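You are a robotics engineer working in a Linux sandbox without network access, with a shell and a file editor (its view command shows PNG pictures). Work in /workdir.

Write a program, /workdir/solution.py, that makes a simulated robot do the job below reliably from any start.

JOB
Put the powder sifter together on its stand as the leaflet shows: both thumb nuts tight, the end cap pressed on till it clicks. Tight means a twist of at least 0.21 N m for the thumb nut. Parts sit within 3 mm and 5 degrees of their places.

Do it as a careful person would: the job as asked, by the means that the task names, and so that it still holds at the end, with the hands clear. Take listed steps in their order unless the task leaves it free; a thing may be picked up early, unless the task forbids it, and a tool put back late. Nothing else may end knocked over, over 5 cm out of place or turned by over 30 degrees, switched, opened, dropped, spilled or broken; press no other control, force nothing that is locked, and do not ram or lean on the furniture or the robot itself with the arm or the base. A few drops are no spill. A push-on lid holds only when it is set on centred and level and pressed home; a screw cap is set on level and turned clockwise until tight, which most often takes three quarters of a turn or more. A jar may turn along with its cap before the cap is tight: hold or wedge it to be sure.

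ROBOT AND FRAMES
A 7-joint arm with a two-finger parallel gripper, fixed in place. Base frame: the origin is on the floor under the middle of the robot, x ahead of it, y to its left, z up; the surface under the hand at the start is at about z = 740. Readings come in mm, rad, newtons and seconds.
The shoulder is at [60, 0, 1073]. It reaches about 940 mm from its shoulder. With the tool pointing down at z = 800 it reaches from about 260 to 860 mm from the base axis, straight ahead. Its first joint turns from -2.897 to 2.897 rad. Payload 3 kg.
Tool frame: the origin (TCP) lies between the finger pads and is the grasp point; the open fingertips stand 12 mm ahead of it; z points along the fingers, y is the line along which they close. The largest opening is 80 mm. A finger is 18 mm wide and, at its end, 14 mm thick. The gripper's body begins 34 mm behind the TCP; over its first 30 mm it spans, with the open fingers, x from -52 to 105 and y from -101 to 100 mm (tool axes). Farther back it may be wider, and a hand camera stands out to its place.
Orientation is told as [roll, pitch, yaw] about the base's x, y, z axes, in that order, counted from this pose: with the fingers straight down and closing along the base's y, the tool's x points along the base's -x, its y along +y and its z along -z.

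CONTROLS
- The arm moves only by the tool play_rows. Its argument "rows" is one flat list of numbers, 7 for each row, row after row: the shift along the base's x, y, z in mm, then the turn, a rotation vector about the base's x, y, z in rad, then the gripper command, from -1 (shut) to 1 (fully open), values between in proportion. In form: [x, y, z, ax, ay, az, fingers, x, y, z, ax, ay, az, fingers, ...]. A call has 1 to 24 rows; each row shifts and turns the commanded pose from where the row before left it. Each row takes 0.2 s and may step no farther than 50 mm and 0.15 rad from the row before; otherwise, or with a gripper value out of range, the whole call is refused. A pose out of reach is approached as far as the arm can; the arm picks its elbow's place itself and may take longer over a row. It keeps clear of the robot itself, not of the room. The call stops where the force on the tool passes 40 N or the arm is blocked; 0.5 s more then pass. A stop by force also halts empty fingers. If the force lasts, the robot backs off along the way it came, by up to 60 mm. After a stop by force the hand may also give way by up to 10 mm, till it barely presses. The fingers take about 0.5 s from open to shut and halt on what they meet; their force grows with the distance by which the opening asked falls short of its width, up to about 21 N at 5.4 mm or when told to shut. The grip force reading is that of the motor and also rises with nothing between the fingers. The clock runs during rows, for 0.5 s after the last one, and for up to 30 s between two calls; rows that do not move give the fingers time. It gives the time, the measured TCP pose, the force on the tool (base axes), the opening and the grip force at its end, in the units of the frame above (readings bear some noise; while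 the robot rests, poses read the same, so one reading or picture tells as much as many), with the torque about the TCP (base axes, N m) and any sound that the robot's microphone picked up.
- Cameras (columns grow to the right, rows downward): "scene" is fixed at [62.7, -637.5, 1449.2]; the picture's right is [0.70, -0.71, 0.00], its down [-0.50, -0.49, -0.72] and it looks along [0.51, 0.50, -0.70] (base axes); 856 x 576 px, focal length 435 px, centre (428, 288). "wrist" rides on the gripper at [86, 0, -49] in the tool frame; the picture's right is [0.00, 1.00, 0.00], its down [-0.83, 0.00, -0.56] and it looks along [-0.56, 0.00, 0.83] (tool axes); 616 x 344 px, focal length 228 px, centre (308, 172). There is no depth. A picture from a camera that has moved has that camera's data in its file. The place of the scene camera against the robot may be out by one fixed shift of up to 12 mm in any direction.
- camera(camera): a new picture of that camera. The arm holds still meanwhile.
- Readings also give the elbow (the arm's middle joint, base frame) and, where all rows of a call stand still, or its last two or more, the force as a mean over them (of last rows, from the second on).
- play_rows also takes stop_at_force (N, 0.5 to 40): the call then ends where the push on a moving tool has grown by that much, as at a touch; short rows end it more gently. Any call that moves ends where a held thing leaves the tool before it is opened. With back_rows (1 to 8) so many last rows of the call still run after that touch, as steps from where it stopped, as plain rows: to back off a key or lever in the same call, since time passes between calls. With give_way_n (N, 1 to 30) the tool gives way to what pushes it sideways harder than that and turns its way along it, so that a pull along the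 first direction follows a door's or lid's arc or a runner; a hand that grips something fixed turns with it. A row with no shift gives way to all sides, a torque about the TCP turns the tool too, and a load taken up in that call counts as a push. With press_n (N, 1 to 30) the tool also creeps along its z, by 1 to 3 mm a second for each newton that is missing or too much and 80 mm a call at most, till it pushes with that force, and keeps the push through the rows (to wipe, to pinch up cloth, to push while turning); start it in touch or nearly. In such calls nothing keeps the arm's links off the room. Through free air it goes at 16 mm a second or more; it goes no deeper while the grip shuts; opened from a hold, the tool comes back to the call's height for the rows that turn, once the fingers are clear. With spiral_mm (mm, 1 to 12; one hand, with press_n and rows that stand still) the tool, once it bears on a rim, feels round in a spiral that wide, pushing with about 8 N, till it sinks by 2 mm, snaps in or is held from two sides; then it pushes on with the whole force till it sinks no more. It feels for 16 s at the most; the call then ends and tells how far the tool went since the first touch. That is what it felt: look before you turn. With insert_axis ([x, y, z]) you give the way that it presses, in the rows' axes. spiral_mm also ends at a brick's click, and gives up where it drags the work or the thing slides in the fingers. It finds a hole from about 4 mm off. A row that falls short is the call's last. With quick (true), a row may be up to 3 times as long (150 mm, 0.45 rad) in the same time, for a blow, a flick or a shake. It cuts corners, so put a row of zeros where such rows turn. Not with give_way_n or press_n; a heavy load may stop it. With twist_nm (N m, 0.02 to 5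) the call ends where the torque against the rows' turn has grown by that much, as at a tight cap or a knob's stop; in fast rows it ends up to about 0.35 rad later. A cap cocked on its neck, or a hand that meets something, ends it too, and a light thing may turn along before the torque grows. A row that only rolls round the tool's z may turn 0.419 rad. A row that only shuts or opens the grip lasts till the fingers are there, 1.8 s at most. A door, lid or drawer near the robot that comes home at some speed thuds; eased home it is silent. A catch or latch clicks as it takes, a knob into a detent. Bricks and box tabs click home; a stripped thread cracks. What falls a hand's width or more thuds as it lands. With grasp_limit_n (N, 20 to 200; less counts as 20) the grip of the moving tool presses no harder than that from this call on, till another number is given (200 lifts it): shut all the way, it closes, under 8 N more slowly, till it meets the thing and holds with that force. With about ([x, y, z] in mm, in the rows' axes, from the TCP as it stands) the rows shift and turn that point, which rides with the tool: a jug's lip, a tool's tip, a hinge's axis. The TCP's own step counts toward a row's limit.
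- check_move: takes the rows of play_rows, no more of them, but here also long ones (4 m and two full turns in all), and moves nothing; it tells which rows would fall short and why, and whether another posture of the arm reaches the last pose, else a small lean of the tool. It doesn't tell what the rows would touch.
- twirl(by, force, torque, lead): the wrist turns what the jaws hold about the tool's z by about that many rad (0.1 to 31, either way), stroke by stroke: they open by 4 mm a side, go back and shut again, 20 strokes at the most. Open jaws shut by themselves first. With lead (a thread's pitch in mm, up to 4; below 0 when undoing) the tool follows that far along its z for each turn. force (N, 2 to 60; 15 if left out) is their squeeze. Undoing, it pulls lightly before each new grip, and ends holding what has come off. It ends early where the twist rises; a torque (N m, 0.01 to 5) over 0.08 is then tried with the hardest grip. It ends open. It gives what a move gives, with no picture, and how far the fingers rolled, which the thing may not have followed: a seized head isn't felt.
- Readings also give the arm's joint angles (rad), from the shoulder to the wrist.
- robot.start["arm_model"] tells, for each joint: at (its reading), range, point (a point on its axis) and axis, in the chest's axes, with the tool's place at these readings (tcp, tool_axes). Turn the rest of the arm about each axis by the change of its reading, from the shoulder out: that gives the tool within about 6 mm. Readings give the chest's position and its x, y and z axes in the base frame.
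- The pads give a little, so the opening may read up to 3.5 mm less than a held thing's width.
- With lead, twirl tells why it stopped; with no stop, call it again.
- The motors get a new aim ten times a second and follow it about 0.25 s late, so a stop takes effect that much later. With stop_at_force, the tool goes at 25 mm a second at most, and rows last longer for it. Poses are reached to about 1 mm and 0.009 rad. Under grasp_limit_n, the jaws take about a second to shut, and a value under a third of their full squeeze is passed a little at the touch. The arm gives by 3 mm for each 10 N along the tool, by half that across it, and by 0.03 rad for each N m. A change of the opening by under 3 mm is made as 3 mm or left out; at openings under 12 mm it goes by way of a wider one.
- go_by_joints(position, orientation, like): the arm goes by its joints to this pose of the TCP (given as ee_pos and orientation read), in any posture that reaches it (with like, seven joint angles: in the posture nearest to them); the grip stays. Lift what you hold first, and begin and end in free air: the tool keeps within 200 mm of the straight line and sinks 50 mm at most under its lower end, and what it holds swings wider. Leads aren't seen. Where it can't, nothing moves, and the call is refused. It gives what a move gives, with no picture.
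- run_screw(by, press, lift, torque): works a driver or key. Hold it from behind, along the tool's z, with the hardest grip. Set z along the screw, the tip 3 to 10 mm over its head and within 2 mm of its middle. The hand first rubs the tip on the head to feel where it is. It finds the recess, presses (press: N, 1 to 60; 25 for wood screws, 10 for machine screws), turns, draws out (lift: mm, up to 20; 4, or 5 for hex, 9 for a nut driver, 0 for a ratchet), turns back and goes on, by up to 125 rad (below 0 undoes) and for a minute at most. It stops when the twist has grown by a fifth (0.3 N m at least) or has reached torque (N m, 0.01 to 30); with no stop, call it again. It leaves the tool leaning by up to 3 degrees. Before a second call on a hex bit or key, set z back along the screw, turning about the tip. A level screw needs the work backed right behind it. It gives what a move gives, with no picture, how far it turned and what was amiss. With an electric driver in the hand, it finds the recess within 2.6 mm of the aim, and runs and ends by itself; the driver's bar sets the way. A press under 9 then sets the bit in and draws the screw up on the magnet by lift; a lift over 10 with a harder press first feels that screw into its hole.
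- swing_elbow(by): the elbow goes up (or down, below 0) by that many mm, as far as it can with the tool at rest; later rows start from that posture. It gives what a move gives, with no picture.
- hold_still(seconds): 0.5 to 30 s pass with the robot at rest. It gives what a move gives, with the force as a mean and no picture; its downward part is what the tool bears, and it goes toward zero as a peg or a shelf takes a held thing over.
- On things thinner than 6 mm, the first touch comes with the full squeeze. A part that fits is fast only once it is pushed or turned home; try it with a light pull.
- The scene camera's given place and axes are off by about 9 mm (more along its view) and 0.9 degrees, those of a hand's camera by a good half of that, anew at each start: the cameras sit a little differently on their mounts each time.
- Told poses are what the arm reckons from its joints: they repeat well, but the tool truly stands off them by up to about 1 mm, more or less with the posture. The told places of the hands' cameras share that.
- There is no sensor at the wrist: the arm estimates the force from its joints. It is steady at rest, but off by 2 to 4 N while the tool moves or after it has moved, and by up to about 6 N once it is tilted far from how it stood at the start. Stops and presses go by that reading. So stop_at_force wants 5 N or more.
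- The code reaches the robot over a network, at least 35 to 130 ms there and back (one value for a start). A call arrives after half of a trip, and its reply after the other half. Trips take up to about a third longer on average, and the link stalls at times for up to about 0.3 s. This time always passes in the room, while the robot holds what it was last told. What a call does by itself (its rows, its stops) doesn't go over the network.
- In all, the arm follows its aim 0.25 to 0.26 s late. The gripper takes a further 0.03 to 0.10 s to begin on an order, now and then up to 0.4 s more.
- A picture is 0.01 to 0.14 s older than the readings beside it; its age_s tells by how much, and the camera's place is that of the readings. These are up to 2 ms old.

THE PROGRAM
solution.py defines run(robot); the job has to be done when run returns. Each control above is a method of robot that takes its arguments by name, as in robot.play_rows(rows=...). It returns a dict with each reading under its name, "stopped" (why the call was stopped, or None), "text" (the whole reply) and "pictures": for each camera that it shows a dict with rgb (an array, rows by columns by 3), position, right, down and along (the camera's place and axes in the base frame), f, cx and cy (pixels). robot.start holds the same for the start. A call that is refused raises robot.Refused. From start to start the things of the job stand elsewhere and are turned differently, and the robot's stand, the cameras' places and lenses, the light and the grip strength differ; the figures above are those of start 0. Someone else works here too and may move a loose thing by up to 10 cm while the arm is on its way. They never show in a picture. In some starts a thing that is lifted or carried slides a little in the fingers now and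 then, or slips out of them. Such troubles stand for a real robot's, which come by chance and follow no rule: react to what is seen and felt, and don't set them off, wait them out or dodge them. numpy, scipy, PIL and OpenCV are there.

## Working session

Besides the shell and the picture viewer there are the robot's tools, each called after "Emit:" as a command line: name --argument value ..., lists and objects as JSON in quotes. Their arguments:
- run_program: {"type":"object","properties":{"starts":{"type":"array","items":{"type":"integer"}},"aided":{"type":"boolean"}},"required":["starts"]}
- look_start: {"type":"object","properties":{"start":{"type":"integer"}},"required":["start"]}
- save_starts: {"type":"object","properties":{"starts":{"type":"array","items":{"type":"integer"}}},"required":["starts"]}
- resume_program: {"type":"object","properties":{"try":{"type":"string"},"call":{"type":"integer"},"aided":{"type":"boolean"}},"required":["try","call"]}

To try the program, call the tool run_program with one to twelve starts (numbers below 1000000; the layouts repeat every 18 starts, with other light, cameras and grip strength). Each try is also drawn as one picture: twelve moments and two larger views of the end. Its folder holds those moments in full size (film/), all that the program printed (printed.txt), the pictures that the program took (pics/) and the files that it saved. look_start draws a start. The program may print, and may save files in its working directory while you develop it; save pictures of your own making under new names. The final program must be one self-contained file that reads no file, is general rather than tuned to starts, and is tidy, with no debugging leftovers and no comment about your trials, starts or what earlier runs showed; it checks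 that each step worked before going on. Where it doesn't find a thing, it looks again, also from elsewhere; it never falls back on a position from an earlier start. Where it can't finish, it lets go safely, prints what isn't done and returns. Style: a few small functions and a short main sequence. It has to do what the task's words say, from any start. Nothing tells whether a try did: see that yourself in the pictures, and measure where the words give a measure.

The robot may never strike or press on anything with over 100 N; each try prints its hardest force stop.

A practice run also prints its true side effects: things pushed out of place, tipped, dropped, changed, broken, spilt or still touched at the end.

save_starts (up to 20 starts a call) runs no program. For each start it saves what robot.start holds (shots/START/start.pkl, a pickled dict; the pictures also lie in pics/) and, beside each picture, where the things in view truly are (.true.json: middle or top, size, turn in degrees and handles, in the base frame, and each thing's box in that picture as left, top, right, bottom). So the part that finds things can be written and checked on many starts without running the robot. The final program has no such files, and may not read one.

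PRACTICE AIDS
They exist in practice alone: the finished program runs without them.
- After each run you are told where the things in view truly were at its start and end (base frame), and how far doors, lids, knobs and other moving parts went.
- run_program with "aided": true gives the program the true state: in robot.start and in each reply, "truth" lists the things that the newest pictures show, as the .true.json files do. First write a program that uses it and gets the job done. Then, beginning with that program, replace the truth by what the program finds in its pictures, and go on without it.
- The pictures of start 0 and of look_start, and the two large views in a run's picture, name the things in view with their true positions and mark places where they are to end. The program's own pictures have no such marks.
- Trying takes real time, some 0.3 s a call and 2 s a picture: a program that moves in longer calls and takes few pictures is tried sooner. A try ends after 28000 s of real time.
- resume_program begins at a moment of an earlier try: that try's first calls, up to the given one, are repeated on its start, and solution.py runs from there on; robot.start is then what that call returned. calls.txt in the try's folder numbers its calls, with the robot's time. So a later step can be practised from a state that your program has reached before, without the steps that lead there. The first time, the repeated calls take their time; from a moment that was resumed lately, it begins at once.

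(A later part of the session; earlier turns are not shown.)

```bash
cd /workdir; wc -l dev/p*.py; cat dev/p5_job.py
```

```text
  277 dev/p1_vision.py
  264 dev/p2_parts.py
  203 dev/p3_hand.py
   80 dev/p4_calib.py
  755 dev/p5_job.py
   26 dev/plan_test.py
 1605 total


# ---------------------------------------------------------------- the leaflet's steps

def step(part, seat, entries, holds, on=None, x=0.0, proud=0.0):
    """One part's way from the table to its seat.

    seat, x: its place on the stand; entries: the heights above the seat at which it has to enter something;
    holds: where it can be gripped, best first; on: the part that it is centred on;
    proud: how far it stays above its seat till it is turned or pressed home.
    """
    return SimpleNamespace(part=part, seat=level(x, 0, seat), entries=entries, holds=holds, on=on, proud=proud)


def hold(at, width, ways=2, around=0.0):
    """A place for the TCP, what the opening reads there, and in how many ways the hand can be turned on it."""
    return [(level(yaw=around) @ level(*at, 2 * np.pi * way / ways), width) for way in range(ways)]


TIGHT = 0.21  # N m

STEPS = [
    step(CUP, 12, (6,), [hold((0, 0, 50), 53.5, 1)]),
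    step(CRADLE, 105, (87, 59.5), [hold((0, 41.8, 14), 10.5, around=a) for a in (0, 0.3, -0.3, 0.6, -0.6)]),
    step(HOPPER, 88, (13.5,), [hold((0, 42, 64), 3.5)], on=CRADLE),
    step(DISC, 120.5, (39.5,), [hold((0, 0, 30), 7.8, 1)]),
    step(PADDLE, 126, (32.5,), [hold((0, 0, 51.5), 9, ways) for ways in (4, 24)], on=DISC),
    step(BAR, 164.5, (32.5, 27.5, 24, 12), [hold((x, 0, 14), 23.8) for x in (0, 25, -25, 50, -50)]),
    step(NUT, 176.5, (15.5,), [hold((0, 0, 16), 27.8, 1)], x=-POST_X, proud=8),
    step(NUT, 176.5, (15.5,), [hold((0, 0, 16), 27.8, 1)], x=POST_X, proud=8),
    step(CRANK, 177, (20, 11.5), [hold((16, 0, 14), 21.8), hold((42, 0, 30), 15.5, 24)], on=BAR),
    step(CAP, 191, (7,), [hold((0, 0, 14), 17, 1)], on=CRANK, proud=1),
]


def turns(period):
    """The turns about z by multiples of period; by small steps if that is 0."""
    return [level(yaw=yaw) for yaw in np.arange(0, 2 * np.pi - 0.01, period or np.pi / 12)]


def grips(job):
    """The ways to hold the part, plainest first: the hand's pose in the part's frame, the openings and a cost."""
    found = [SimpleNamespace(pose=raised(T, 8 * abs(lean)) @ pose(turn=(0, lean, 0)), width=width,
                             opening=min(width + 20, 76), cost=8 * rank + (250 if job.part is CRADLE else 150) * abs(lean))
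             for rank, ways in enumerate(job.holds) for T, width in ways for lean in np.radians(span(28, 7))]
    return sorted(found, key=lambda grip: grip.cost)


# ---------------------------------------------------------------- what lies where

# Where the camera looks when it searches the table: x and y from the stand, and the turn from straight on.
OUTLOOKS = [(-290, 20, 0), (0, 20, 0), (290, 20, 0), (330, 90, 2.0), (0, 110, 2.9), (-330, 90, -1.2),
            (-250, -110, 1.2), (0, -120, 0.4), (250, -110, -1.0)]


def thing(part, T):
    return SimpleNamespace(part=part, pose=T)


def footprint(item):
    return carry(item.pose, np.vstack([points for colour, points in item.part.patches if colour != "table"]))[:, :2]


def bounds(views, stand):
    """Points on what bounds the bare table: the leaning leaflet, the tubs and the wall behind the stand, and its two ends."""
    xs, ys = span(640, 10), np.arange(190, 620, 5)
    spots = carry(stand, grid(xs, ys, [0]))
    bare = np.max([sample(v.colour("table"), v.pixels(carry(inv(v.camera), spots))) for v in views], axis=0)
    _, labels, stats, _ = cv2.connectedComponentsWithStats((bare > 0.7).reshape(len(xs), -1).astype(np.uint8), connectivity=4)
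    covered = (stats[labels, cv2.CC_STAT_AREA] < 200) | (labels == 0) | (ys > 500)
    feet = ys[cv2.morphologyEx(covered.astype(np.uint8), cv2.MORPH_OPEN, np.ones((5, 21))).argmax(1)]
    back = [(x, min(y + 0.55 * z, 545), z) for x, y in zip(xs, feet) for z in range(0, 280, 10)]
    return carry(stand, np.vstack([back, grid(xs[[0, -1]], span(400, 20), np.arange(0, 600, 20))]))


def points_of(things):
    return np.vstack([np.zeros((0, 3))] + [carry(t.pose, t.part.cloud) for t in things])


def cells(points):
    """Where the points lie on a map of the floor in centimetres."""
    return tuple(np.clip(np.round(points[:, :2] / 10).astype(int) + 150, 0, 299).T)


def relief(points, room):
    """A map of how high the points stand within room (cm) of each place."""
    heights = np.full((300, 300), TABLE_Z)
    np.maximum.at(heights, cells(points), points[:, 2])
    return cv2.dilate(heights, cv2.getStructuringElement(cv2.MORPH_ELLIPSE, (2 * room + 1, 2 * room + 1)))


class Bench:
    """What is known of the stand, the parts on it, the things around it and the load in the hand."""

    def __init__(self, hand):
        self.hand, self.loose, self.built, self.idle, self.barred, self.load = hand, [], [], [], [], None
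        guess = find_stand(hand)
        hand.unwind()
        self.stand, views = calibrate(hand, guess)
        self.backdrop = bounds(views + self.survey(), self.stand)

    def holding(self):
        return self.load is not None and self.hand.width > 0.55 * self.load.width

    def fixed(self):
        return [thing(STAND, self.stand), *self.built]

    def things(self, but=None):
        return [t for t in self.fixed() + self.idle + self.loose if t is not but]

    def lacks(self, part):
        return sum(t.part is part for t in self.loose + self.built) < sum(job.part is part for job in STEPS)

    def forget(self, item):
        self.loose = [t for t in self.loose if t is not item]

    def surroundings(self, at, things):
        """The points that a hand coming straight down to that place has to keep clear of."""
        points = np.vstack([self.backdrop] + [points_of(things) - drop * UP for drop in range(0, 200, 40)])
        return points[(norm(points[:, :2] - at[:2], axis=1) < 330) & (points[:, 2] > max(at[2] - 20, TABLE_Z - 5))]

    def vacant(self, new, but=None):
        """Whether no other known thing lies in that place."""
        return all(np.mean(norm(footprint(new)[:, None] - footprint(other), axis=2).min(1) < 12) < 0.25
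                   for other in self.fixed() + self.loose if other is not but)

    def room(self, points, but=None):
        """How far the points are from all things, seen from above."""
        low = self.backdrop[self.backdrop[:, 2] < TABLE_Z + 15]
        return cKDTree(np.vstack([low, points_of(self.things(but))])[:, :2]).query(points[:, :2])[0]

    def clear_spot(self, but=None):
        """A roomy spot beside the stand, handy for the arm and well in from the table's edges."""
        places = grid(np.r_[-475:-199:25, 200:476:25], np.arange(-100, 151, 25), [0])
        spots = carry(self.stand, places)
        far = np.maximum(np.abs(norm((spots - SHOULDER)[:, :2], axis=1) - 550) - 110, 0)
        return spots[(np.minimum(self.room(spots, but), 135) - far - np.abs(places - (0, 50, 0)) @ (0.05, 0.1, 0)).argmax()]

    def penalty(self, T):
        """A cost for hand poses like those that have met something before."""
        return 200 * sum(norm((T - old)[:3, 3]) < 20 and norm(turn_of(inv(old) @ T)) < 0.4 for old in self.barred)

    def look(self):
        carried = [thing(self.load.part, self.hand.pose @ self.load.held)] if self.load else []
        return self.hand.look([(t.part.shape, t.pose) for t in self.fixed() + carried])

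    def look_at(self, target, swing, distance):
        """A picture of target from that side, taken from higher up if things are in the hand's way."""
        goal = within_reach(looking_at(target, bearing(target) + swing, distance))
        for _ in range(12):
            if gaps(goal, 80, self.surroundings(goal[:3, 3], self.things())).min() < 25:
                goal = within_reach(raised(goal, 20))
        self.travel(goal)
        return self.look()

    def travel(self, goal, opening=80):
        """To goal, and again in the plain posture if an empty hand gets there with the upper arm wound up."""
        self.cross(goal, opening)
        if self.load is None and abs(self.hand.reply["joint angles"][2]) > 1.3:
            self.hand.unwind()
            self.cross(goal, opening)

    def cross(self, goal, opening):
        """To goal, over the top of everything, where the fingers take that opening; a hand that leans far goes upright."""
        way, points = [self.hand.pose, goal], points_of(self.things())
        a, b = (T[:2, 3] for T in way)
        share = np.clip((points[:, :2] - a) @ (b - a) / max(norm(b - a) ** 2, 1), 0, 1)
        near = norm(points[:, :2] - a - np.outer(share, b - a), axis=1) < 160
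        if max(map(lean_of, way)) > 0.55:
            way[1:1] = [level(*T[:3, 3], yaw_of(T)) for T in way]
        load = carry(self.load.held, self.load.part.cloud) if self.load else np.zeros((1, 3))
        below = max(10, *[-(load @ T[2, :3]).min() for T in way])
        height = max(points[near, 2].max(initial=TABLE_Z + 90) + 30 + below, goal[2, 3])
        way = [raised(T, max(height - T[2, 3], 0)) for T in way]
        if opening > self.hand.width + 5:
            self.follow([], within_reach(way[0]))
        self.hand.fingers = opening / 40 - 1
        self.follow(way, goal)
        self.hand.raise_elbow()

    def convey(self, goal):
        """Turns the load and takes it to goal no higher than need be, so that it has little way to fall."""
        start, fixed = self.hand.pose, points_of(self.fixed() + self.idle)
        turned = pose(start[:3, 3]) @ level(yaw=twist_of(goal) - twist_of(start)) @ pose(-start[:3, 3]) @ start
        way = self.hand.line([within_reach(turned), raised(goal, start[2, 3] - goal[2, 3])], 40)
        # Loose parts are given more room, as someone may have moved them.
        ground = np.maximum(relief(np.vstack([fixed, self.backdrop]), 3) + 20, relief(points_of(self.loose), 11) + 12)
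        ground = np.minimum(ground, fixed[:, 2].max() + 30)
        under = np.vstack([underside(self.hand.width), carry(self.load.held, self.load.part.cloud)])
        lifts = [max((ground[cells(carry(T, under))] - carry(T, under)[:, 2]).max(), fixed[:, 2].max() + 70 - arm_at(T)[0][2], 0)
                 for T in way]
        lifts = maximum_filter1d(lifts, 3)
        note("  lifts", lifts.round())
        self.follow([raised(T, lift) for T, lift in zip(way, lifts)], goal)
        self.hand.raise_elbow()

    def follow(self, way, goal):
        stopped = self.hand.move(*map(within_reach, way), goal, stride=42)
        if stopped:
            raise Trouble(f"the arm was stopped on its way ({stopped})")

    def survey(self):
        """Looks over the table, from as many sides as it takes to see all the parts that are not yet fitted."""
        wanted, out = [job.part for job in STEPS[len(self.built):]], yaw_of(self.stand) + np.pi / 2
        views, found = [], [(0.35, t) for t in self.loose]
        for x, y, swing in OUTLOOKS:
            self.travel(within_reach(looking_at(carry(self.stand, (x, y, 0)), out + swing, 400, np.radians(72))))
            views.append(self.look())
            found += [(score, thing(part, T)) for part in {p.name: p for p in wanted}.values()
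                      for score, T in search(views[-1], part, self.stand[:3, 3], 620) if score > 0.25]
            self.loose, sure = [], 0
            for score, new in sorted(found, key=lambda f: -f[0]):
                if self.lacks(new.part) and self.vacant(new):
                    new.score = score  # dev
                    self.loose.append(new)
                    sure += score > 0.5
            if len(views) >= 3 and sure == len(wanted):
                break
        note("survey", len(views), *[f"{t.part.name.split()[-1]}{t.pose[:2, 3].round()}{t.score:.2f}" for t in self.loose])
        return views

    def spot(self, view, item):
        """Finds the item in the picture, where it was or where someone may have put it; tells whether it is there."""
        around = item.pose[:3, 3] - item.part.foot * UP
        found = [(score - norm((T - item.pose)[:2, 3]) / 1000, T) for score, T in search(view, item.part, around, 130)
                 if self.vacant(thing(item.part, T), but=item)]
        T, share = fit_level([view], item.part, item.pose, reach=3)
        score, T = max(found + [(0.7 * share, T)], key=lambda f: f[0])
        if score > 0.33:
            turned = wrap(yaw_of(T) - yaw_of(item.pose), item.part.period) if item.part.period else 0.0
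            item.pose = level(*T[:3, 3], yaw_of(item.pose) + turned)
        return score > 0.33


# ---------------------------------------------------------------- picking up

def easiest(poses, width, points):
    """The least awkward of these hand poses, with its cost."""
    return min(((T, awkwardness(T, width, points)) for T in poses), key=lambda option: option[1])


def choose_grip(bench, job, item, things, seat=None):
    """The grip that is least awkward among those things, and at the seat if one is given; and its cost."""
    here = bench.surroundings(item.pose[:3, 3], things)
    there = None if seat is None else bench.surroundings(seat[:3, 3], things)
    best, lowest = None, np.inf
    for grip in grips(job):
        if grip.cost >= lowest:
            break
        ways = [turn @ grip.pose for turn in turns(job.part.period)]
        T, cost = min(((T, grip.cost + bench.penalty(T) + awkwardness(T, grip.opening, here)) for T in item.pose @ ways),
                      key=lambda option: option[1])
        if cost < lowest and seat is not None:
            cost += easiest(seat @ ways, grip.width + 10, there)[1]
        if cost < lowest:
            best, lowest, grip.pose = grip, cost, inv(item.pose) @ T
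    return best, lowest


def approach(bench, job, item, seat):
    """Brings the open fingers just over the item and returns the grip to take."""
    hand, part = bench.hand, job.part
    for _ in range(4):
        planned = item.pose
        grip, cost = choose_grip(bench, job, item, bench.things(but=item), seat)
        if cost > 500:
            raise Trouble(f"the hand cannot get at the {part.name}")
        note("  grip", cost, grip.pose[:3, 3], "gaps", gaps(item.pose @ grip.pose, grip.opening, bench.surroundings(item.pose[:3, 3], bench.things(but=item))), "twist", twist_of(item.pose @ grip.pose), "lean", np.degrees(lean_of(grip.pose)), "stretch", stretch_of(item.pose @ grip.pose))
        over = part.height - grip.pose[2, 3] + 12 + 10 * lean_of(grip.pose)
        bench.travel(within_reach(raised(planned @ grip.pose, over + 75)), grip.opening)
        far = bench.look()
        if not bench.spot(far, item):
            break
        for other in bench.loose:
            if other is not item and norm((other.pose - item.pose)[:2, 3]) < 200:
                was = other.pose  # dev
                bench.spot(far, other)
                if norm((other.pose - was)[:2, 3]) > 8: note("  NEIGHBOUR MOVED", other.part.name, (other.pose - was)[:2, 3])
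        if norm(carry(item.pose, part.cloud) - carry(planned, part.cloud), axis=1).max() > 8:
< truncated lines 287-484 >
...hand = bench.hand
    hand.slide([5, 10, 15])
    for swing in (None, 1.2, 0.0):
        view = bench.look() if swing is None else bench.look_at(seat[:3, 3], swing, 220)
        shift = sight_stand_shift(bench, view)
        T, share = fit_level([view], job.part, seat, reach=3, rise=0.7)
        off = inv(shift @ bench.stand @ job.seat) @ T
        turned = wrap(yaw_of(off), job.part.period) if job.part.period else 0.0
        note("  rests", off[:3, 3], np.degrees(turned), share)
        if share > 0.4 and shows(view, job.part, T) and norm(off[:3, 3]) < 3 and abs(turned) < np.radians(4):
            bench.built.append(thing(job.part, inv(shift) @ T))
            return
    raise Trouble(f"the {job.part.name} does not sit in its place")


# ---------------------------------------------------------------- parts that have fallen

# Holds that serve only to turn a part over.
SPARE_HOLDS = {
    CUP.name: [hold((0, 0, 14), 53.5, 1)],
    CRADLE.name: [hold((66, 0, 7), 23.4)],
    HOPPER.name: [hold((0, 0, 20), 70, 1)],
    CRANK.name: [hold((0, 21, 6), 64, around=-np.pi / 2)],
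}


def stray_spots(bench, views, part):
    """Places on the table where the part's colours show and no known thing accounts for them, likeliest first."""
    xs, ys = span(640, 3), span(330, 3)
    spots = carry(bench.stand, grid(xs, ys, [np.ptp(part.cloud, axis=0).min() / 2.5]))
    tallies = np.zeros((3, len(spots)))
    for view in views:
        free = np.ones(view.rgb.shape[:2], np.float32)
        for t in bench.loose + bench.idle + bench.built:
            cv2.fillConvexPoly(free, cv2.convexHull(view.pixels(carry(inv(view.camera) @ t.pose, t.part.cloud)).astype(np.int32)), 0)
        own = np.max([view.colour(colour) for colour, _ in part.patches if colour != "table"], axis=0)
        masks = np.dstack([free, free * own, free * view.colour("table")])
        tallies += sample(masks, view.pixels(carry(inv(view.camera), spots))).T * view.clear(spots)
    looks, own, bare = tallies.reshape(3, len(xs), -1)
    blobs = cv2.morphologyEx((own > 0.45 * looks + 0.1).astype(np.uint8), cv2.MORPH_CLOSE, np.ones((5, 5)))
    _, _, stats, middles = cv2.connectedComponentsWithStats(blobs)
    bare = cv2.blur(bare, (45, 45)) / cv2.blur(looks + 1e-3, (45, 45))
    found = []
    for area, (column, row) in zip(9 * stats[1:, cv2.CC_STAT_AREA], np.round(middles[1:]).astype(int)):
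        full = np.prod(np.sort(np.ptp(part.cloud, axis=0))[1:]) * 0.5
        found.append((bare[row, column] * min(area / full, full / area) ** 0.5, carry(bench.stand, (xs[row], ys[column], 0))))
    found = sorted((f for f in found if 200 < norm((f[1] - SHOULDER)[:2]) < 860), key=lambda f: -f[0])[:4]
    note("  strays", part.name, *[f"{spot[:2].round()}{score:.2f}" for score, spot in found])
    return [spot for score, spot in found if score > 0.12]


def inspect(bench, part, spots):
    """Looks at these spots from three sides each till the part is plainly seen; returns its likeliest pose, or None."""
    found = []
    for spot in spots:
        views = [bench.look_at(spot, swing, 170 + part.radius) for swing in (2.9, 0.8, -1.3)]
        on_base = np.all(np.abs(carry(inv(bench.stand), spot)[:2]) < (110, 60))
        found.append(max((fit_fallen(views, part, spot + z * UP) for z in (0, BASE_TOP)[:1 + on_base]), key=lambda f: f[1]))
        note("  inspected", part.name, found[-1][0][:3, 3], np.degrees(lean_of(found[-1][0])), found[-1][1])
        if found[-1][1] > 0.58:
            break
    T, share = max(found, key=lambda f: f[1], default=(None, 0))
    return T if share > 0.45 else None


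def sight_in_seat(bench, job):
    """The pose of a part that has dropped into its seat, turned any way."""
    seat = raised(bench.stand @ job.seat, job.proud)
    views = [bench.look_at(seat[:3, 3], swing, 220) for swing in (1.2, 0.0)]
    T, share = max((fit_level(views, job.part, seat @ turn, reach=5, rise=0.7) for turn in turns(0)), key=lambda f: f[1])
    note("  in seat", (inv(seat) @ T)[:3, 3], np.degrees(yaw_of(inv(seat) @ T)), share)
    if share < 0.55 or not any(shows(view, job.part, T) for view in views):
        raise Trouble(f"the {job.part.name} is not to be seen")
    return T


def stands(item):
    height = item.pose[2, 3] - TABLE_Z
    return lean_of(item.pose) < 0.05 and min(abs(height), abs(height - BASE_TOP)) < 3.5


def clear_of_table(T, opening):
    """The hand pose, raised if need be till the fingertips are just clear of the table."""
    return raised(T, max(TABLE_Z + 2.5 - T[2, 3] + np.abs(T[2, :3]) @ (9, opening / 2 + 14, 12), 0))


def choose_turn(bench, job, item, spot):
    """The grip on a fallen part, and the hand's pose at the spot, that together bring it nearest to upright."""
    part, here = item.part, bench.surroundings(item.pose[:3, 3], bench.things(but=item))
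    here, options = np.vstack([here, points_of([item])]), []
    for rank, ways in enumerate(job.holds + SPARE_HOLDS.get(part.name, [])):
        for (T, width), turn, lean in product(ways, turns(part.period), span(np.pi, 0.07)):
            opening = min(width + 20, 80)
            goal = item.pose @ turn @ raised(T, min(part.height - 5 - T[2, 3], 0)) @ pose(turn=(0, lean, 0)) @ pose(5 * UP)
            if lean_of(goal) < 1.2 and abs(goal[2, 1]) < 0.3 and reachable(goal @ pose(45 * UP)):
                goal, wanted = clear_of_table(goal, opening), goal
                cost = 8 * rank + 300 * goal[2, 1] ** 2 + 30 * lean_of(goal) + 6 * max(goal[2, 3] - wanted[2, 3] - 3, 0) ** 2
                cost += bench.penalty(goal) + awkwardness(goal, opening, here)
                options.append((cost, SimpleNamespace(pose=inv(item.pose) @ goal, width=width, opening=opening)))
    best = (np.inf, None, None)
    for (cost, grip), lean in product([option for option in options if option[0] < 500], span(1.0, 0.05)):
        askew = level(*spot, bearing(spot) + np.pi / 2 - 0.5 * np.sign(lean))
        T = resting(part, askew @ pose(turn=(0, lean, 0)) @ inv(grip.pose), spot[2] + 1)
        release = clear_of_table(raised(T, 6 * min(lean_of(T), 1)) @ grip.pose, grip.opening)
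        best = min(best, (cost + awkwardness(release, grip.opening, np.zeros((0, 3))) + 1100 * lean_of(T), grip, release),
                   key=lambda option: option[0])
    if best[0] > 1100 * lean_of(item.pose) + 400:
        raise Trouble(f"the hand cannot get at the fallen {part.name}")
    _, grip, release = best
    middle = pose(carry(release @ inv(grip.pose), part.cloud).mean(0) * (1, 1, 0))
    releases = [level(*spot[:2]) @ turn @ inv(middle) @ release for turn in turns(0)]
    if lean_of(release @ inv(grip.pose)) > 0.5:
        releases = [T for T in releases if abs(np.cos(twist_of(T))) < 0.55]
    note("  turn", best[0], "gaps", gaps(item.pose @ grip.pose, grip.opening, here), gaps(release, grip.opening, np.zeros((0, 3))), "leans", np.degrees(lean_of(item.pose @ grip.pose)), np.degrees(lean_of(release)), "left", np.degrees(lean_of(release @ inv(grip.pose))), "twist", twist_of(item.pose @ grip.pose), "width", grip.width)
    return grip, easiest(releases, grip.opening, bench.surroundings(spot, bench.things(but=item)))[0]


def choose_roll(bench, job, item, spot):
    """The same for the bar on its edge, which is set down tipped sideways, so that it sinks onto its face."""
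    here, middle = bench.surroundings(item.pose[:3, 3], bench.things(but=item)), carry(item.pose, (0, 0, 6))
    poses = [level(*middle, yaw_of(item.pose) + way) @ level(x, 0, 16) @ pose(turn=(0, lean, 0))
             for way, x, lean in product((0, np.pi), span(40, 20), span(0.3, 0.15))]
    goal = min(poses, key=lambda T: awkwardness(T, 32, here) + bench.penalty(T) + 200 * lean_of(T) + norm(T[:3, 3] - middle))
    if awkwardness(goal, 32, here) > 500:
        raise Trouble(f"the hand cannot get at the fallen {job.part.name}")
    grip = SimpleNamespace(pose=inv(item.pose) @ goal, width=11.8, opening=32)
    on_edge = level(yaw=-yaw_of(goal)) @ pose(-middle) @ item.pose
    releases = [resting(job.part, pose(spot) @ turn @ pose(turn=(roll, 0, 0)) @ on_edge, spot[2]) @ grip.pose
                for turn in turns(0) for roll in (-0.57, 0.57)]
    release = easiest(releases, 32, bench.surroundings(spot, bench.things(but=item)))[0]
    return grip, raised(release, max(3 - gaps(release, 32, np.zeros((0, 3))).min(), 0))


def stand_up(bench, job, item):
    """Takes a fallen part to a clear spot and lets it go there as upright as the hand can turn it; returns the spot."""
    hand, spot = bench.hand, bench.clear_spot(but=item)
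    on_edge = item.part is BAR and abs(item.pose[2, 1]) > 0.7
    grip, release = (choose_roll if on_edge else choose_turn)(bench, job, item, spot)
    bench.barred.append(item.pose @ grip.pose)
    bench.travel(item.pose @ grip.pose @ pose(50 * UP), grip.opening)
    item.pose, share = fit_free([bench.look()], item.part, item.pose, (1.5, 1.5, 0.3, 0.01, 0.01, 0.01))
    goal = clear_of_table(item.pose @ grip.pose, grip.opening)
    hand.settle(goal @ pose(35 * UP), tries=3)
    note("  over", share, (inv(goal) @ hand.pose)[:3, 3], np.degrees(turn_of(inv(goal) @ hand.pose)), hand.reply["joint angles"])
    if share < 0.35 or hand.move(goal, stride=4, stop_at_force=10):
        raise Trouble(f"the fingers do not get round the fallen {item.part.name}")
    take(bench, item, grip, goal)
    note("  taken", hand.width)
    bench.barred.pop()
    bench.travel(raised(release, 20), 0)
    hand.settle(raised(release, 20), tries=1)
    hand.move(release, stride=2.5, stop_at_force=6)
    note("  release", hand.width, (hand.pose - release)[:3, 3], hand.reply["stopped"])
    bench.load = None
    bench.loose.append(item)
    item.pose = release @ inv(grip.pose)
    hand.open(grip.opening)
    hand.move(hand.pose @ pose(50 * UP), stride=10)
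    return spot


def right(bench, job, item):
    """Turns the item till it stands."""
    for turns_left in range(4, -1, -1):
        if stands(item):
            item.pose = level(*item.pose[:3, 3], yaw_of(item.pose))
            return
        note("RIGHTING", item.part.name)
        T = inspect(bench, item.part, [stand_up(bench, job, item)]) if turns_left else None
        if T is None:
            bench.forget(item)
            raise Trouble(f"the {item.part.name} does not stay upright")
        item.pose = T


def recover(bench, part):
    """Looks over the table afresh; if that part has gone astray, finds it however it lies and stands it up."""
    bench.loose = [t for t in bench.loose if stands(t)]
    job = next(job for job in STEPS[len(bench.built):] if job.part is part)
    known = [t.pose for t in bench.loose if t.part is part]
    views, spots = bench.survey(), []
    for t in bench.loose:
        if t.part is part and all(norm((t.pose - T)[:2, 3]) > 8 for T in known):
            spots.append(np.r_[t.pose[:2, 3], bench.stand[2, 3]])
            bench.forget(t)
    while bench.lacks(part):
        seen = [spots.pop()] if spots else []
        T = inspect(bench, part, seen + stray_spots(bench, views, part))
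        if T is None:
            bench.loose.insert(0, thing(part, sight_in_seat(bench, job)))
            return
        bench.loose.append(thing(part, T))
        right(bench, job, bench.loose[-1])


# ---------------------------------------------------------------- the job

def set_down(bench, places):
    """Stands the load on the table, or the paddle on its peg, at the handiest of these poses."""
    part = bench.load.part
    bench.loose.append(thing(part, put(bench, places, (16,))))
    bench.hand.slide([5, 10, 20])


def make_room(bench):
    """Moves parts to a clear spot while that is easy, if they would be hard to fit from where they lie."""
    for index, job in list(enumerate(STEPS))[len(bench.built):]:
        earlier = STEPS[len(bench.built):index]
        for item in [t for t in bench.loose if t.part is job.part and t.part is not PADDLE]:
            others = [t for t in bench.loose if t is not item and all(t.part is not e.part for e in earlier)]
            then = bench.fixed() + bench.idle + others + [thing(e.part, bench.stand @ e.seat) for e in earlier]
            cost = choose_grip(bench, job, item, then, bench.stand @ job.seat)[1]
            if cost > 170 and choose_grip(bench, job, item, bench.things(but=item))[1] < min(cost - 80, 170 if earlier else 500):
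                note("MAKE ROOM", job.part.name, cost)
                pick(bench, job, item)
                places = pose(bench.clear_spot()) @ turns(0)
                room = np.array([bench.room(carry(T, job.part.cloud)).min() for T in places])
                set_down(bench, places[room >= min(room.max(), 35) - 5])


def let_go(bench):
    """Puts the load back where it came from, or else down where the hand is, and lifts the open hand clear."""
    hand = bench.hand
    if bench.holding():
        hand.slide([5, 10, 20])
        if lean_of(bench.load.home) < 0.05:
            with suppress(Trouble):
                set_down(bench, [bench.load.home])
    if bench.holding():
        lower(hand, carry(hand.pose @ bench.load.held, bench.load.part.cloud)[:, 2].min() - bench.stand[2, 3], ())
    bench.load = None
    hand.open(hand.width + 10)
    hand.slide([10, 20, 30])


def seat_part(bench, job):
    """Brings a part to its seat, and tries again after a fresh look round if something goes amiss."""
    seat, suspect = bench.stand @ job.seat, None
    for attempts_left in range(5, -1, -1):
        try:
            if suspect:
                recover(bench, suspect)
            if suspect or not bench.built:
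                make_room(bench)
            item = next((t for t in bench.loose if t.part is job.part), None)
            if item is None:
                raise Trouble(f"the {job.part.name} is not to be seen")
            pick(bench, job, item, seat)
            bench.hand.sounds = ""
            place = put(bench, [seat @ turn for turn in turns(job.part.period)], job.entries, job.proud,
                        lambda view: sight_seat_shift(bench, job, view))
            if not job.proud:
                confirm(bench, job, place)
            return place
        except Trouble as trouble:
            note("TROUBLE", trouble)
            if not attempts_left:
                raise
            suspect = bench.load.part if bench.load else job.part
            let_go(bench)


def run(robot):
    bench = None
    try:
        bench = Bench(Hand(robot))
        for job in STEPS:
            note(job.part.name)
            seat = seat_part(bench, job)
            if job.proud:
                (tighten if job.part is NUT else press)(bench.hand, job, seat)
                confirm(bench, job, seat)
        bench.hand.slide([30, 30, 30])
        print("The sifter is put together.")
    except (Trouble, robot.Refused) as trouble:
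        left = [job.part.name for job in STEPS[len(bench.built) if bench else 0:]]
        print(f"Stopped: {trouble}. Not done: {', '.join(left)}.")
        if bench:
            let_go(bench)
```

```bash
cd /workdir; sed -n 280,490p dev/p5_job.py
```

```text
            note("  MOVED", item.pose[:3, 3] - planned[:3, 3])
            continue
        hand.move(within_reach(raised(item.pose @ grip.pose, over + 10)), stride=25)
        near = bench.look()
        T = fit_level([far, near], part, item.pose, reach=3, rise=0.7)[0]
        share = fit_level([near], part, T, reach=2)[1]
        note("  approach", T[:3, 3] - planned[:3, 3], T[:3, 3], share)
        if share > 0.4:
            item.pose = T
            return grip
    bench.forget(item)
    raise Trouble(f"the {part.name} is not where it was seen")


def sight_load(view, load):
    """Finds how the load lies in the fingers: as it was taken, sunk and tipped, or slid in any way.

    The unknowns are 6 numbers in the hand's frame, how far the load has sunk and its spin about its own axis.
    """
    def moved(x):
        return pose(x[:3] + x[6] * view.hand[2, :3] + PINCH, x[3:6]) @ pose(-PINCH) @ load.taken @ level(yaw=x[7])

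    def sweep(x, ahead=0.0, tip=0.0, sink=0.0, spin=0.0):
        xs = x + grid(span(ahead, 0.5), [0], [0], [0], span(tip, 0.02), [0], span(sink, 0.5) - sink / 3, span(spin, 0.005))
        likely = likeness([view], load.part.shape, view.hand @ np.array([moved(x) for x in xs]), 1.5)
        return xs[(likely - np.abs(xs) @ (0.005, 0, 0, 0, 0.1, 0, 0, 0.1)).argmax()]

    def fit(x, spread, reaches=(3, 2, 1.5, 1, 1, 1)):
        prior = x * (0, 0, 0, 0, 1, 0, 0, 1) * (np.abs(x) > 0.1)
        return refine(lambda x: [(view, load.part.shape, view.hand @ moved(x))], x, spread, reaches, prior)

    firm, share = fit(np.zeros(8), (0.25, 0.6, 0.15, 0.003, 0.002, 0.01, 0.01, 1e-4))
    sunk, better = fit(sweep(np.zeros(8), tip=0.56, sink=18), (0.25, 0.6, 0.15, 0.003, 0.006, 0.01, 5, 1e-4))
    x, best = (sunk, better) if better > share + 0.1 else (firm, share)
    starts = []
    if max(share, better) < 0.75:
        spins = span(0.6, 0.3) if load.part is PADDLE else [0]
        starts = [sunk + spin * np.eye(8)[7] for spin in sorted(spins, key=abs)] + [sweep(np.zeros(8), ahead=7, sink=12)]
    for start in starts:
        slid, better = fit(sweep(start, spin=0.15), (1, 1, 0.15, 0.03, 0.03, 0.01, 3, 0.03), (5, 3, 2, 1.5, 1, 1))
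        if better > max(best + 0.12, 0.62):
            x, best = slid, better
    note("  held", x[[0, 1, 2, 6]], np.degrees(x[[3, 4, 5, 7]]), share, best, "" if x is firm else "SUNK" if x is sunk else "SLID")
    load.held = moved(x)
    if x is not firm:
        load.taken = load.held


def check_load(bench):
    """Makes sure that the load is still in the fingers and sees how it lies there; returns the picture."""
    if not bench.holding():
        note("  EMPTY", bench.hand.width, bench.hand.pose[:3, 3], bench.hand.reply["stopped"])
        raise Trouble(f"the {bench.load.part.name} is not in the fingers")
    view = bench.look()
    sight_load(view, bench.load)
    return view


def take(bench, item, grip, goal):
    """Shuts the fingers on the item, which draws it to their middle, and lifts it."""
    hand = bench.hand
    hand.open(0)
    held = pose((0, (inv(goal) @ hand.pose)[1, 3], 0)) @ inv(hand.pose) @ item.pose
    bench.load = SimpleNamespace(part=item.part, width=grip.width, taken=held, held=held, home=item.pose)
    bench.forget(item)
    hand.slide([5, 10, 10, 10])
    check_load(bench)


def pick(bench, job, item, seat=None):
    """Takes the item off the table, in a grip that suits the seat."""
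    hand, part = bench.hand, job.part
    grip = approach(bench, job, item, seat)
    goal = item.pose @ grip.pose
    hand.settle(raised(goal, hand.pose[2, 3] - goal[2, 3]), tries=3)
    if hand.slide([(goal[2, 3] - hand.pose[2, 3]) / 8] * 8, stop_at_force=10):
        bench.forget(item)
        bench.barred.append(goal)
        raise Trouble(f"the hand met something over the {part.name}")
    if part is PADDLE and not bench.idle:
        bench.idle.append(thing(BLOCK, item.pose))
    take(bench, item, grip, goal)


# ---------------------------------------------------------------- seating

# Offsets that are tried in turn when a part does not go in.
NUDGES = [(0, 0), (0, 0), (1, 0), (-1, 0), (0, 1), (0, -1), (1.4, 1.4), (-1.4, -1.4), (1.4, -1.4), (-1.4, 1.4)]


def sight_stand_shift(bench, view):
    """The shift by which the picture shows the stand, and all on it, off its known place."""
    def shifted(x):
        return bench.stand @ level(*x) @ inv(bench.stand)

    x, _ = refine(lambda x: [(view, t.part.shape, shifted(x) @ t.pose) for t in bench.fixed()], np.zeros(4), (1, 1, 0.3, 0.003))
    note("  drift", x[:3], np.degrees(x[3]), _)
    return shifted(x)


def sight_seat_shift(bench, job, view):
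    """The same for the seat of a part, which follows the part that it is centred on."""
    shift = sight_stand_shift(bench, view)
    for base in (t for t in bench.built if t.part is job.on):
        x, _ = refine(lambda x: [(view, base.part.shape, level(*x) @ shift @ base.pose)], np.zeros(2), (0.5, 0.5))
        off = (level(*x) @ shift @ base.pose - shift @ bench.stand @ job.seat)[:2, 3]
        note("  base", x, _, bench.stand[:2, :2].T @ off)
        shift = level(*off) @ shift
    return shift


def lower(hand, height, entries):
    """Lets the hand down by a little more than height, slowly past the entries, till it meets something."""
    steps = []
    while height > -3:
        steps.append(-1.0 if any(-2.5 < height - entry < 3 for entry in entries) else -2.5)
        height += steps[-1]
    hand.slide(steps, stop_at_force=6)


def put(bench, places, entries, proud=0.0, sight=lambda view: np.eye(4)):
    """Carries the load to the handiest of these poses, lets it down and lets go; returns the pose."""
    hand, load = bench.hand, bench.load
    points = bench.surroundings(places[0][:3, 3], bench.things())
    goal, cost = easiest([T @ inv(load.held) for T in places], load.width + 10, points)
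    note("  seating", cost, gaps(goal, load.width + 10, points), twist_of(goal))
    if cost > 500:
        raise Trouble(f"the {load.part.name} cannot be put in place in this grip")
    planned, height, hint = goal @ load.held, entries[0], np.zeros(3)
    bench.convey(raised(goal, height + 16))
    for nudge in NUDGES:
        place = sight(check_load(bench)) @ planned
        hand.settle(place @ pose(hint + (*nudge, height + 4)) @ inv(load.held))
        before = inv(place) @ hand.pose @ load.held
        lower(hand, before[2, 3], (*entries, proud))
        note("  lowered", before[:3, 3], (inv(place) @ hand.pose @ load.held)[:3, 3], hand.force, (hand.reply["stopped"] or "no stop")[:20])
        check_load(bench)
        off = inv(place) @ hand.pose @ load.held
        if -4 < off[2, 3] < proud + 2.5 and norm(off[:2, 3]) < 3 and lean_of(off) < 0.06:
            hand.open(load.width + 10)
            bench.load = None
            return place
        note("  BLOCKED", off[:3, 3], np.degrees(lean_of(off)))
        guided = (off - before)[:3, 3] * (1, 1, 0)
        if norm(guided) > 0.7:
            hint = np.clip(off[:3, 3] * (1, 1, 0) + 0.5 * guided, -2.5, 2.5)
        height = min(off[2, 3] + load.part.radius * lean_of(off) if off[2, 3] > 0 else np.inf, entries[0] + 3)
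        hand.slide([2, 3, 3])
    raise Trouble(f"the {load.part.name} does not go into its place")


def tighten(hand, job, seat):
    """Runs the nut down its stud, then turns it on with the hardest grip till the twist is well over the mark."""
    hand.open(42)
    hand.settle(level(*seat[:2, 3], seat[2, 3] + job.proud + job.part.height + 2, yaw_of(hand.pose)))
    note("  over", hand.pose[:3, 3] - seat[:3, 3])
    for _ in range(4):
        reply = hand.call("twirl", by=31, torque=TIGHT, lead=1.25)
        note("  twirl", reply["fingers rolled"], reply["strokes"], reply["stopped"], hand.pose[:3, 3] - seat[:3, 3], reply["orientation"])
        if reply["stopped"]:
            break
    for _ in range(3):
        hand.settle(level(*seat[:2, 3], seat[2, 3] + job.part.height + 1, bearing(seat[:3, 3]) + 1.2))
        hand.open(0)
        twists = [hand.reply["wrist_torque"][2]]
        while len(twists) < 15 and max(twists) - twists[0] < 2.4 * TIGHT:
            hand.play([np.r_[0, 0, 0, 0, 0, -0.06]])
            twists.append(hand.reply["wrist_torque"][2])
        note("  twists", twists, hand.reply["grip_force"])
        hand.open(42)
        rest = (twists[0] + hand.reply["wrist_torque"][2]) / 2
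        note("  rest", hand.reply["wrist_torque"][2], max(twists) - rest)
        if max(twists) - rest > 1.4 * TIGHT:
            return
    raise Trouble("a thumb nut does not get tight")


def press(hand, job, seat):
    """Presses the cap home with the shut fingertips, harder and harder till it has clicked."""
    hand.slide([5, 10, 10])
    hand.open(0)
    hand.settle(level(*seat[:2, 3], seat[2, 3] + job.proud + job.part.height + 18, yaw_of(hand.pose)))
    hand.slide([-1.5] * 10, stop_at_force=6)
    note("  touch", hand.sounds, hand.pose[:3, 3] - seat[:3, 3], hand.force)
    for force in (14, 20, 25, 30):
        hand.slide([0] * 4, press_n=force)
        note("  press", force, hand.pose[:3, 3] - seat[:3, 3], hand.force, hand.sounds)
        if "snap" in hand.sounds or "click" in hand.sounds:
            break
    else:
        raise Trouble("the end cap does not click")
    hand.slide([3, 5])
    hand.open(60)


def confirm(bench, job, seat):
    """Draws the hand back and checks in a picture, from another side if need be, that the part sits in its place."""
    hand = bench.hand
    hand.slide([5, 10, 15])
    for swing in (None, 1.2, 0.0):
        view = bench.look() if swing is None else bench.look_at(seat[:3, 3], swing, 220)
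        shift = sight_stand_shift(bench, view)
        T, share = fit_level([view], job.part, seat, reach=3, rise=0.7)
        off = inv(shift @ bench.stand @ job.seat) @ T
        turned = wrap(yaw_of(off), job.part.period) if job.part.period else 0.0
        note("  rests", off[:3, 3], np.degrees(turned), share)
        if share > 0.4 and shows(view, job.part, T) and norm(off[:3, 3]) < 3 and abs(turned) < np.radians(4):
            bench.built.append(thing(job.part, inv(shift) @ T))
            return
    raise Trouble(f"the {job.part.name} does not sit in its place")
```

```bash
cd /workdir; sed -n 130,200p runs/032_start155/log.txt
```

```text
258   drift [-0.0 0.5 0.1] -0.32 0.76
258   base [-0.1 0.0] 0.91 [0.3 -0.1]
262   lowered [0.0 0.3 23.5] [-0.4 0.4 0.5] [-1.2 -0.5 3.6] stopped in row 18: t
263   held [0.3 0.6 0.1 0.0] [0.0 -0.0 -0.1 0.0] 0.86 0.86 
266   drift [0.5 0.3 -0.0] -0.39 0.69
266   rests [0.4 0.9 0.1] -0.40 0.91
266 end cap
266   grip 6.97 [0.0 0.0 14.0] gaps [10.4 24.4 20.8 50.4 86.8 99.0] twist 0.49 lean 0.00 stretch 414.50
269   elbow -45.63 -45.50 [-0.223 0.284 0.482 2.433 -0.298 0.473 -0.274] 0.21 None
272   approach [-0.3 -0.3 0.5] [526.0 141.0 740.8] 0.93
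278   held [-0.2 0.2 -0.1 -0.0] [-0.0 -0.0 0.0 -0.0] 0.79 0.79 
278   seating 5.16 [5.0 20.0 29.5 28.1 94.1 99.0] 1.16
278   lifts [25.0 25.0 25.0 25.0 24.0 24.0 24.0 24.0 24.0 24.0 24.0 119.0 129.0 178.0 196.0 196.0 196.0 196.0]
280   elbow -68.27 -42.91 [0.195 0.166 1.016 2.238 -0.188 0.829 -1.025] 0.14 None
281   held [-0.3 0.3 -0.1 -0.0] [0.0 -0.0 -0.0 -0.0] 0.79 0.79 
281   drift [0.2 0.2 0.0] -0.27 0.73
281   base [-0.1 0.0] 0.75 [0.3 0.9]
286   lowered [0.0 -0.2 11.0] [0.3 -0.4 0.6] [-1.4 -0.3 2.6] stopped in row 13: t
287   held [-1.4 0.3 -0.0 -11.7] [0.0 -1.6 0.0 -0.0] 0.57 0.77 SLID
287   BLOCKED [-0.3 -1.0 -11.0] 1.55
289   held [-0.1 0.1 -0.0 -0.0] [0.0 -0.0 0.0 -0.0] 0.56 0.56 
289   drift [0.3 0.3 0.1] -0.27 0.73
289   base [-0.1 -0.1] 0.84 [0.4 0.8]
291   lowered [-0.3 -1.3 13.8] [0.1 -1.5 -4.5] [-0.4 -1.7 0.3] no stop
292   held [-0.1 0.1 -0.0 -0.0] [-0.0 -0.0 0.0 -0.0] 0.56 0.56 
292   BLOCKED [0.1 -1.6 -4.5] 0.23
294   held [-0.1 0.1 -0.0 -0.0] [0.0 -0.0 0.0 0.0] 0.44 0.44 
294   drift [0.1 0.4 0.0] -0.25 0.75
294   base [-0.1 -0.0] 0.81 [0.4 0.8]
299   lowered [0.1 -1.3 13.8] [0.2 -1.4 -4.8] [-0.7 0.7 1.6] no stop
300   held [-0.1 0.1 -0.0 -0.0] [0.0 -0.0 0.0 0.0] 0.63 0.63 
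300   BLOCKED [0.2 -1.4 -4.8] 0.24
302   held [-0.1 -0.2 -0.0 -0.0] [-0.0 -0.0 0.0 -0.0] 0.50 0.50 
302   drift [0.2 0.4 0.2] -0.26 0.77
302   base [-0.1 -0.0] 0.86 [0.4 0.8]
306   lowered [-1.7 -1.0 13.9] [-1.8 -1.5 -4.7] [-0.8 -2.0 1.6] no stop
307   held [-0.4 0.2 -0.0 0.1] [3.1 0.6 0.0 0.0] 0.49 0.66 SLID
307   BLOCKED [-3.2 -0.8 -4.5] 2.96
309   held [-0.1 0.1 -0.0 -0.0] [0.0 0.0 0.0 0.0] 0.43 0.43 
309   drift [0.4 0.2 0.1] -0.21 0.73
309   base [0.0 -0.1] 0.77 [0.5 0.9]
315   lowered [-2.1 -0.2 13.9] [-2.2 0.2 -4.6] [-0.6 -1.2 2.2] no stop
316   held [-0.3 -0.1 0.0 0.4] [-0.2 -1.2 -0.0 -0.0] 0.57 0.69 SLID
316   BLOCKED [-1.9 0.2 -4.2] 1.24
318   held [0.0 0.2 0.0 -0.0] [2.0 -0.4 0.0 0.0] 0.50 0.63 SLID
318   drift [0.3 0.1 -0.2] -0.18 0.71
318   base [-0.0 0.1] 0.85 [0.3 1.0]
320   lowered [-2.9 -2.0 13.6] [-2.6 -1.3 -4.3] [-2.1 -0.1 1.5] no stop
321   held [-0.0 -0.2 0.0 0.0] [0.0 -0.0 0.0 0.0] 0.53 0.53 
321   BLOCKED [-2.5 -1.4 -4.3] 0.13
323   held [-0.0 -0.1 -0.0 -0.0] [0.0 0.0 0.0 0.0] 0.37 0.37 
323   drift [0.2 0.3 -0.1] -0.23 0.72
323   base [-0.1 0.1] 0.91 [0.3 1.0]
326   lowered [-0.7 1.0 14.5] [-0.7 0.5 -3.8] [-0.7 0.1 1.5] no stop
327   held [-0.0 -0.1 -0.0 -0.0] [0.0 0.0 0.0 0.0] 0.57 0.57 
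332   touch snap [-0.4 0.2 27.5] [0.1 -0.4 3.4]
333   press 14 [-0.5 0.6 27.4] [-1.1 -3.6 12.7] snap
337   drift [0.2 0.4 0.3] -0.26 0.71
337   rests [0.2 0.9 0.3] 0.00 0.96
The sifter is put together.
```

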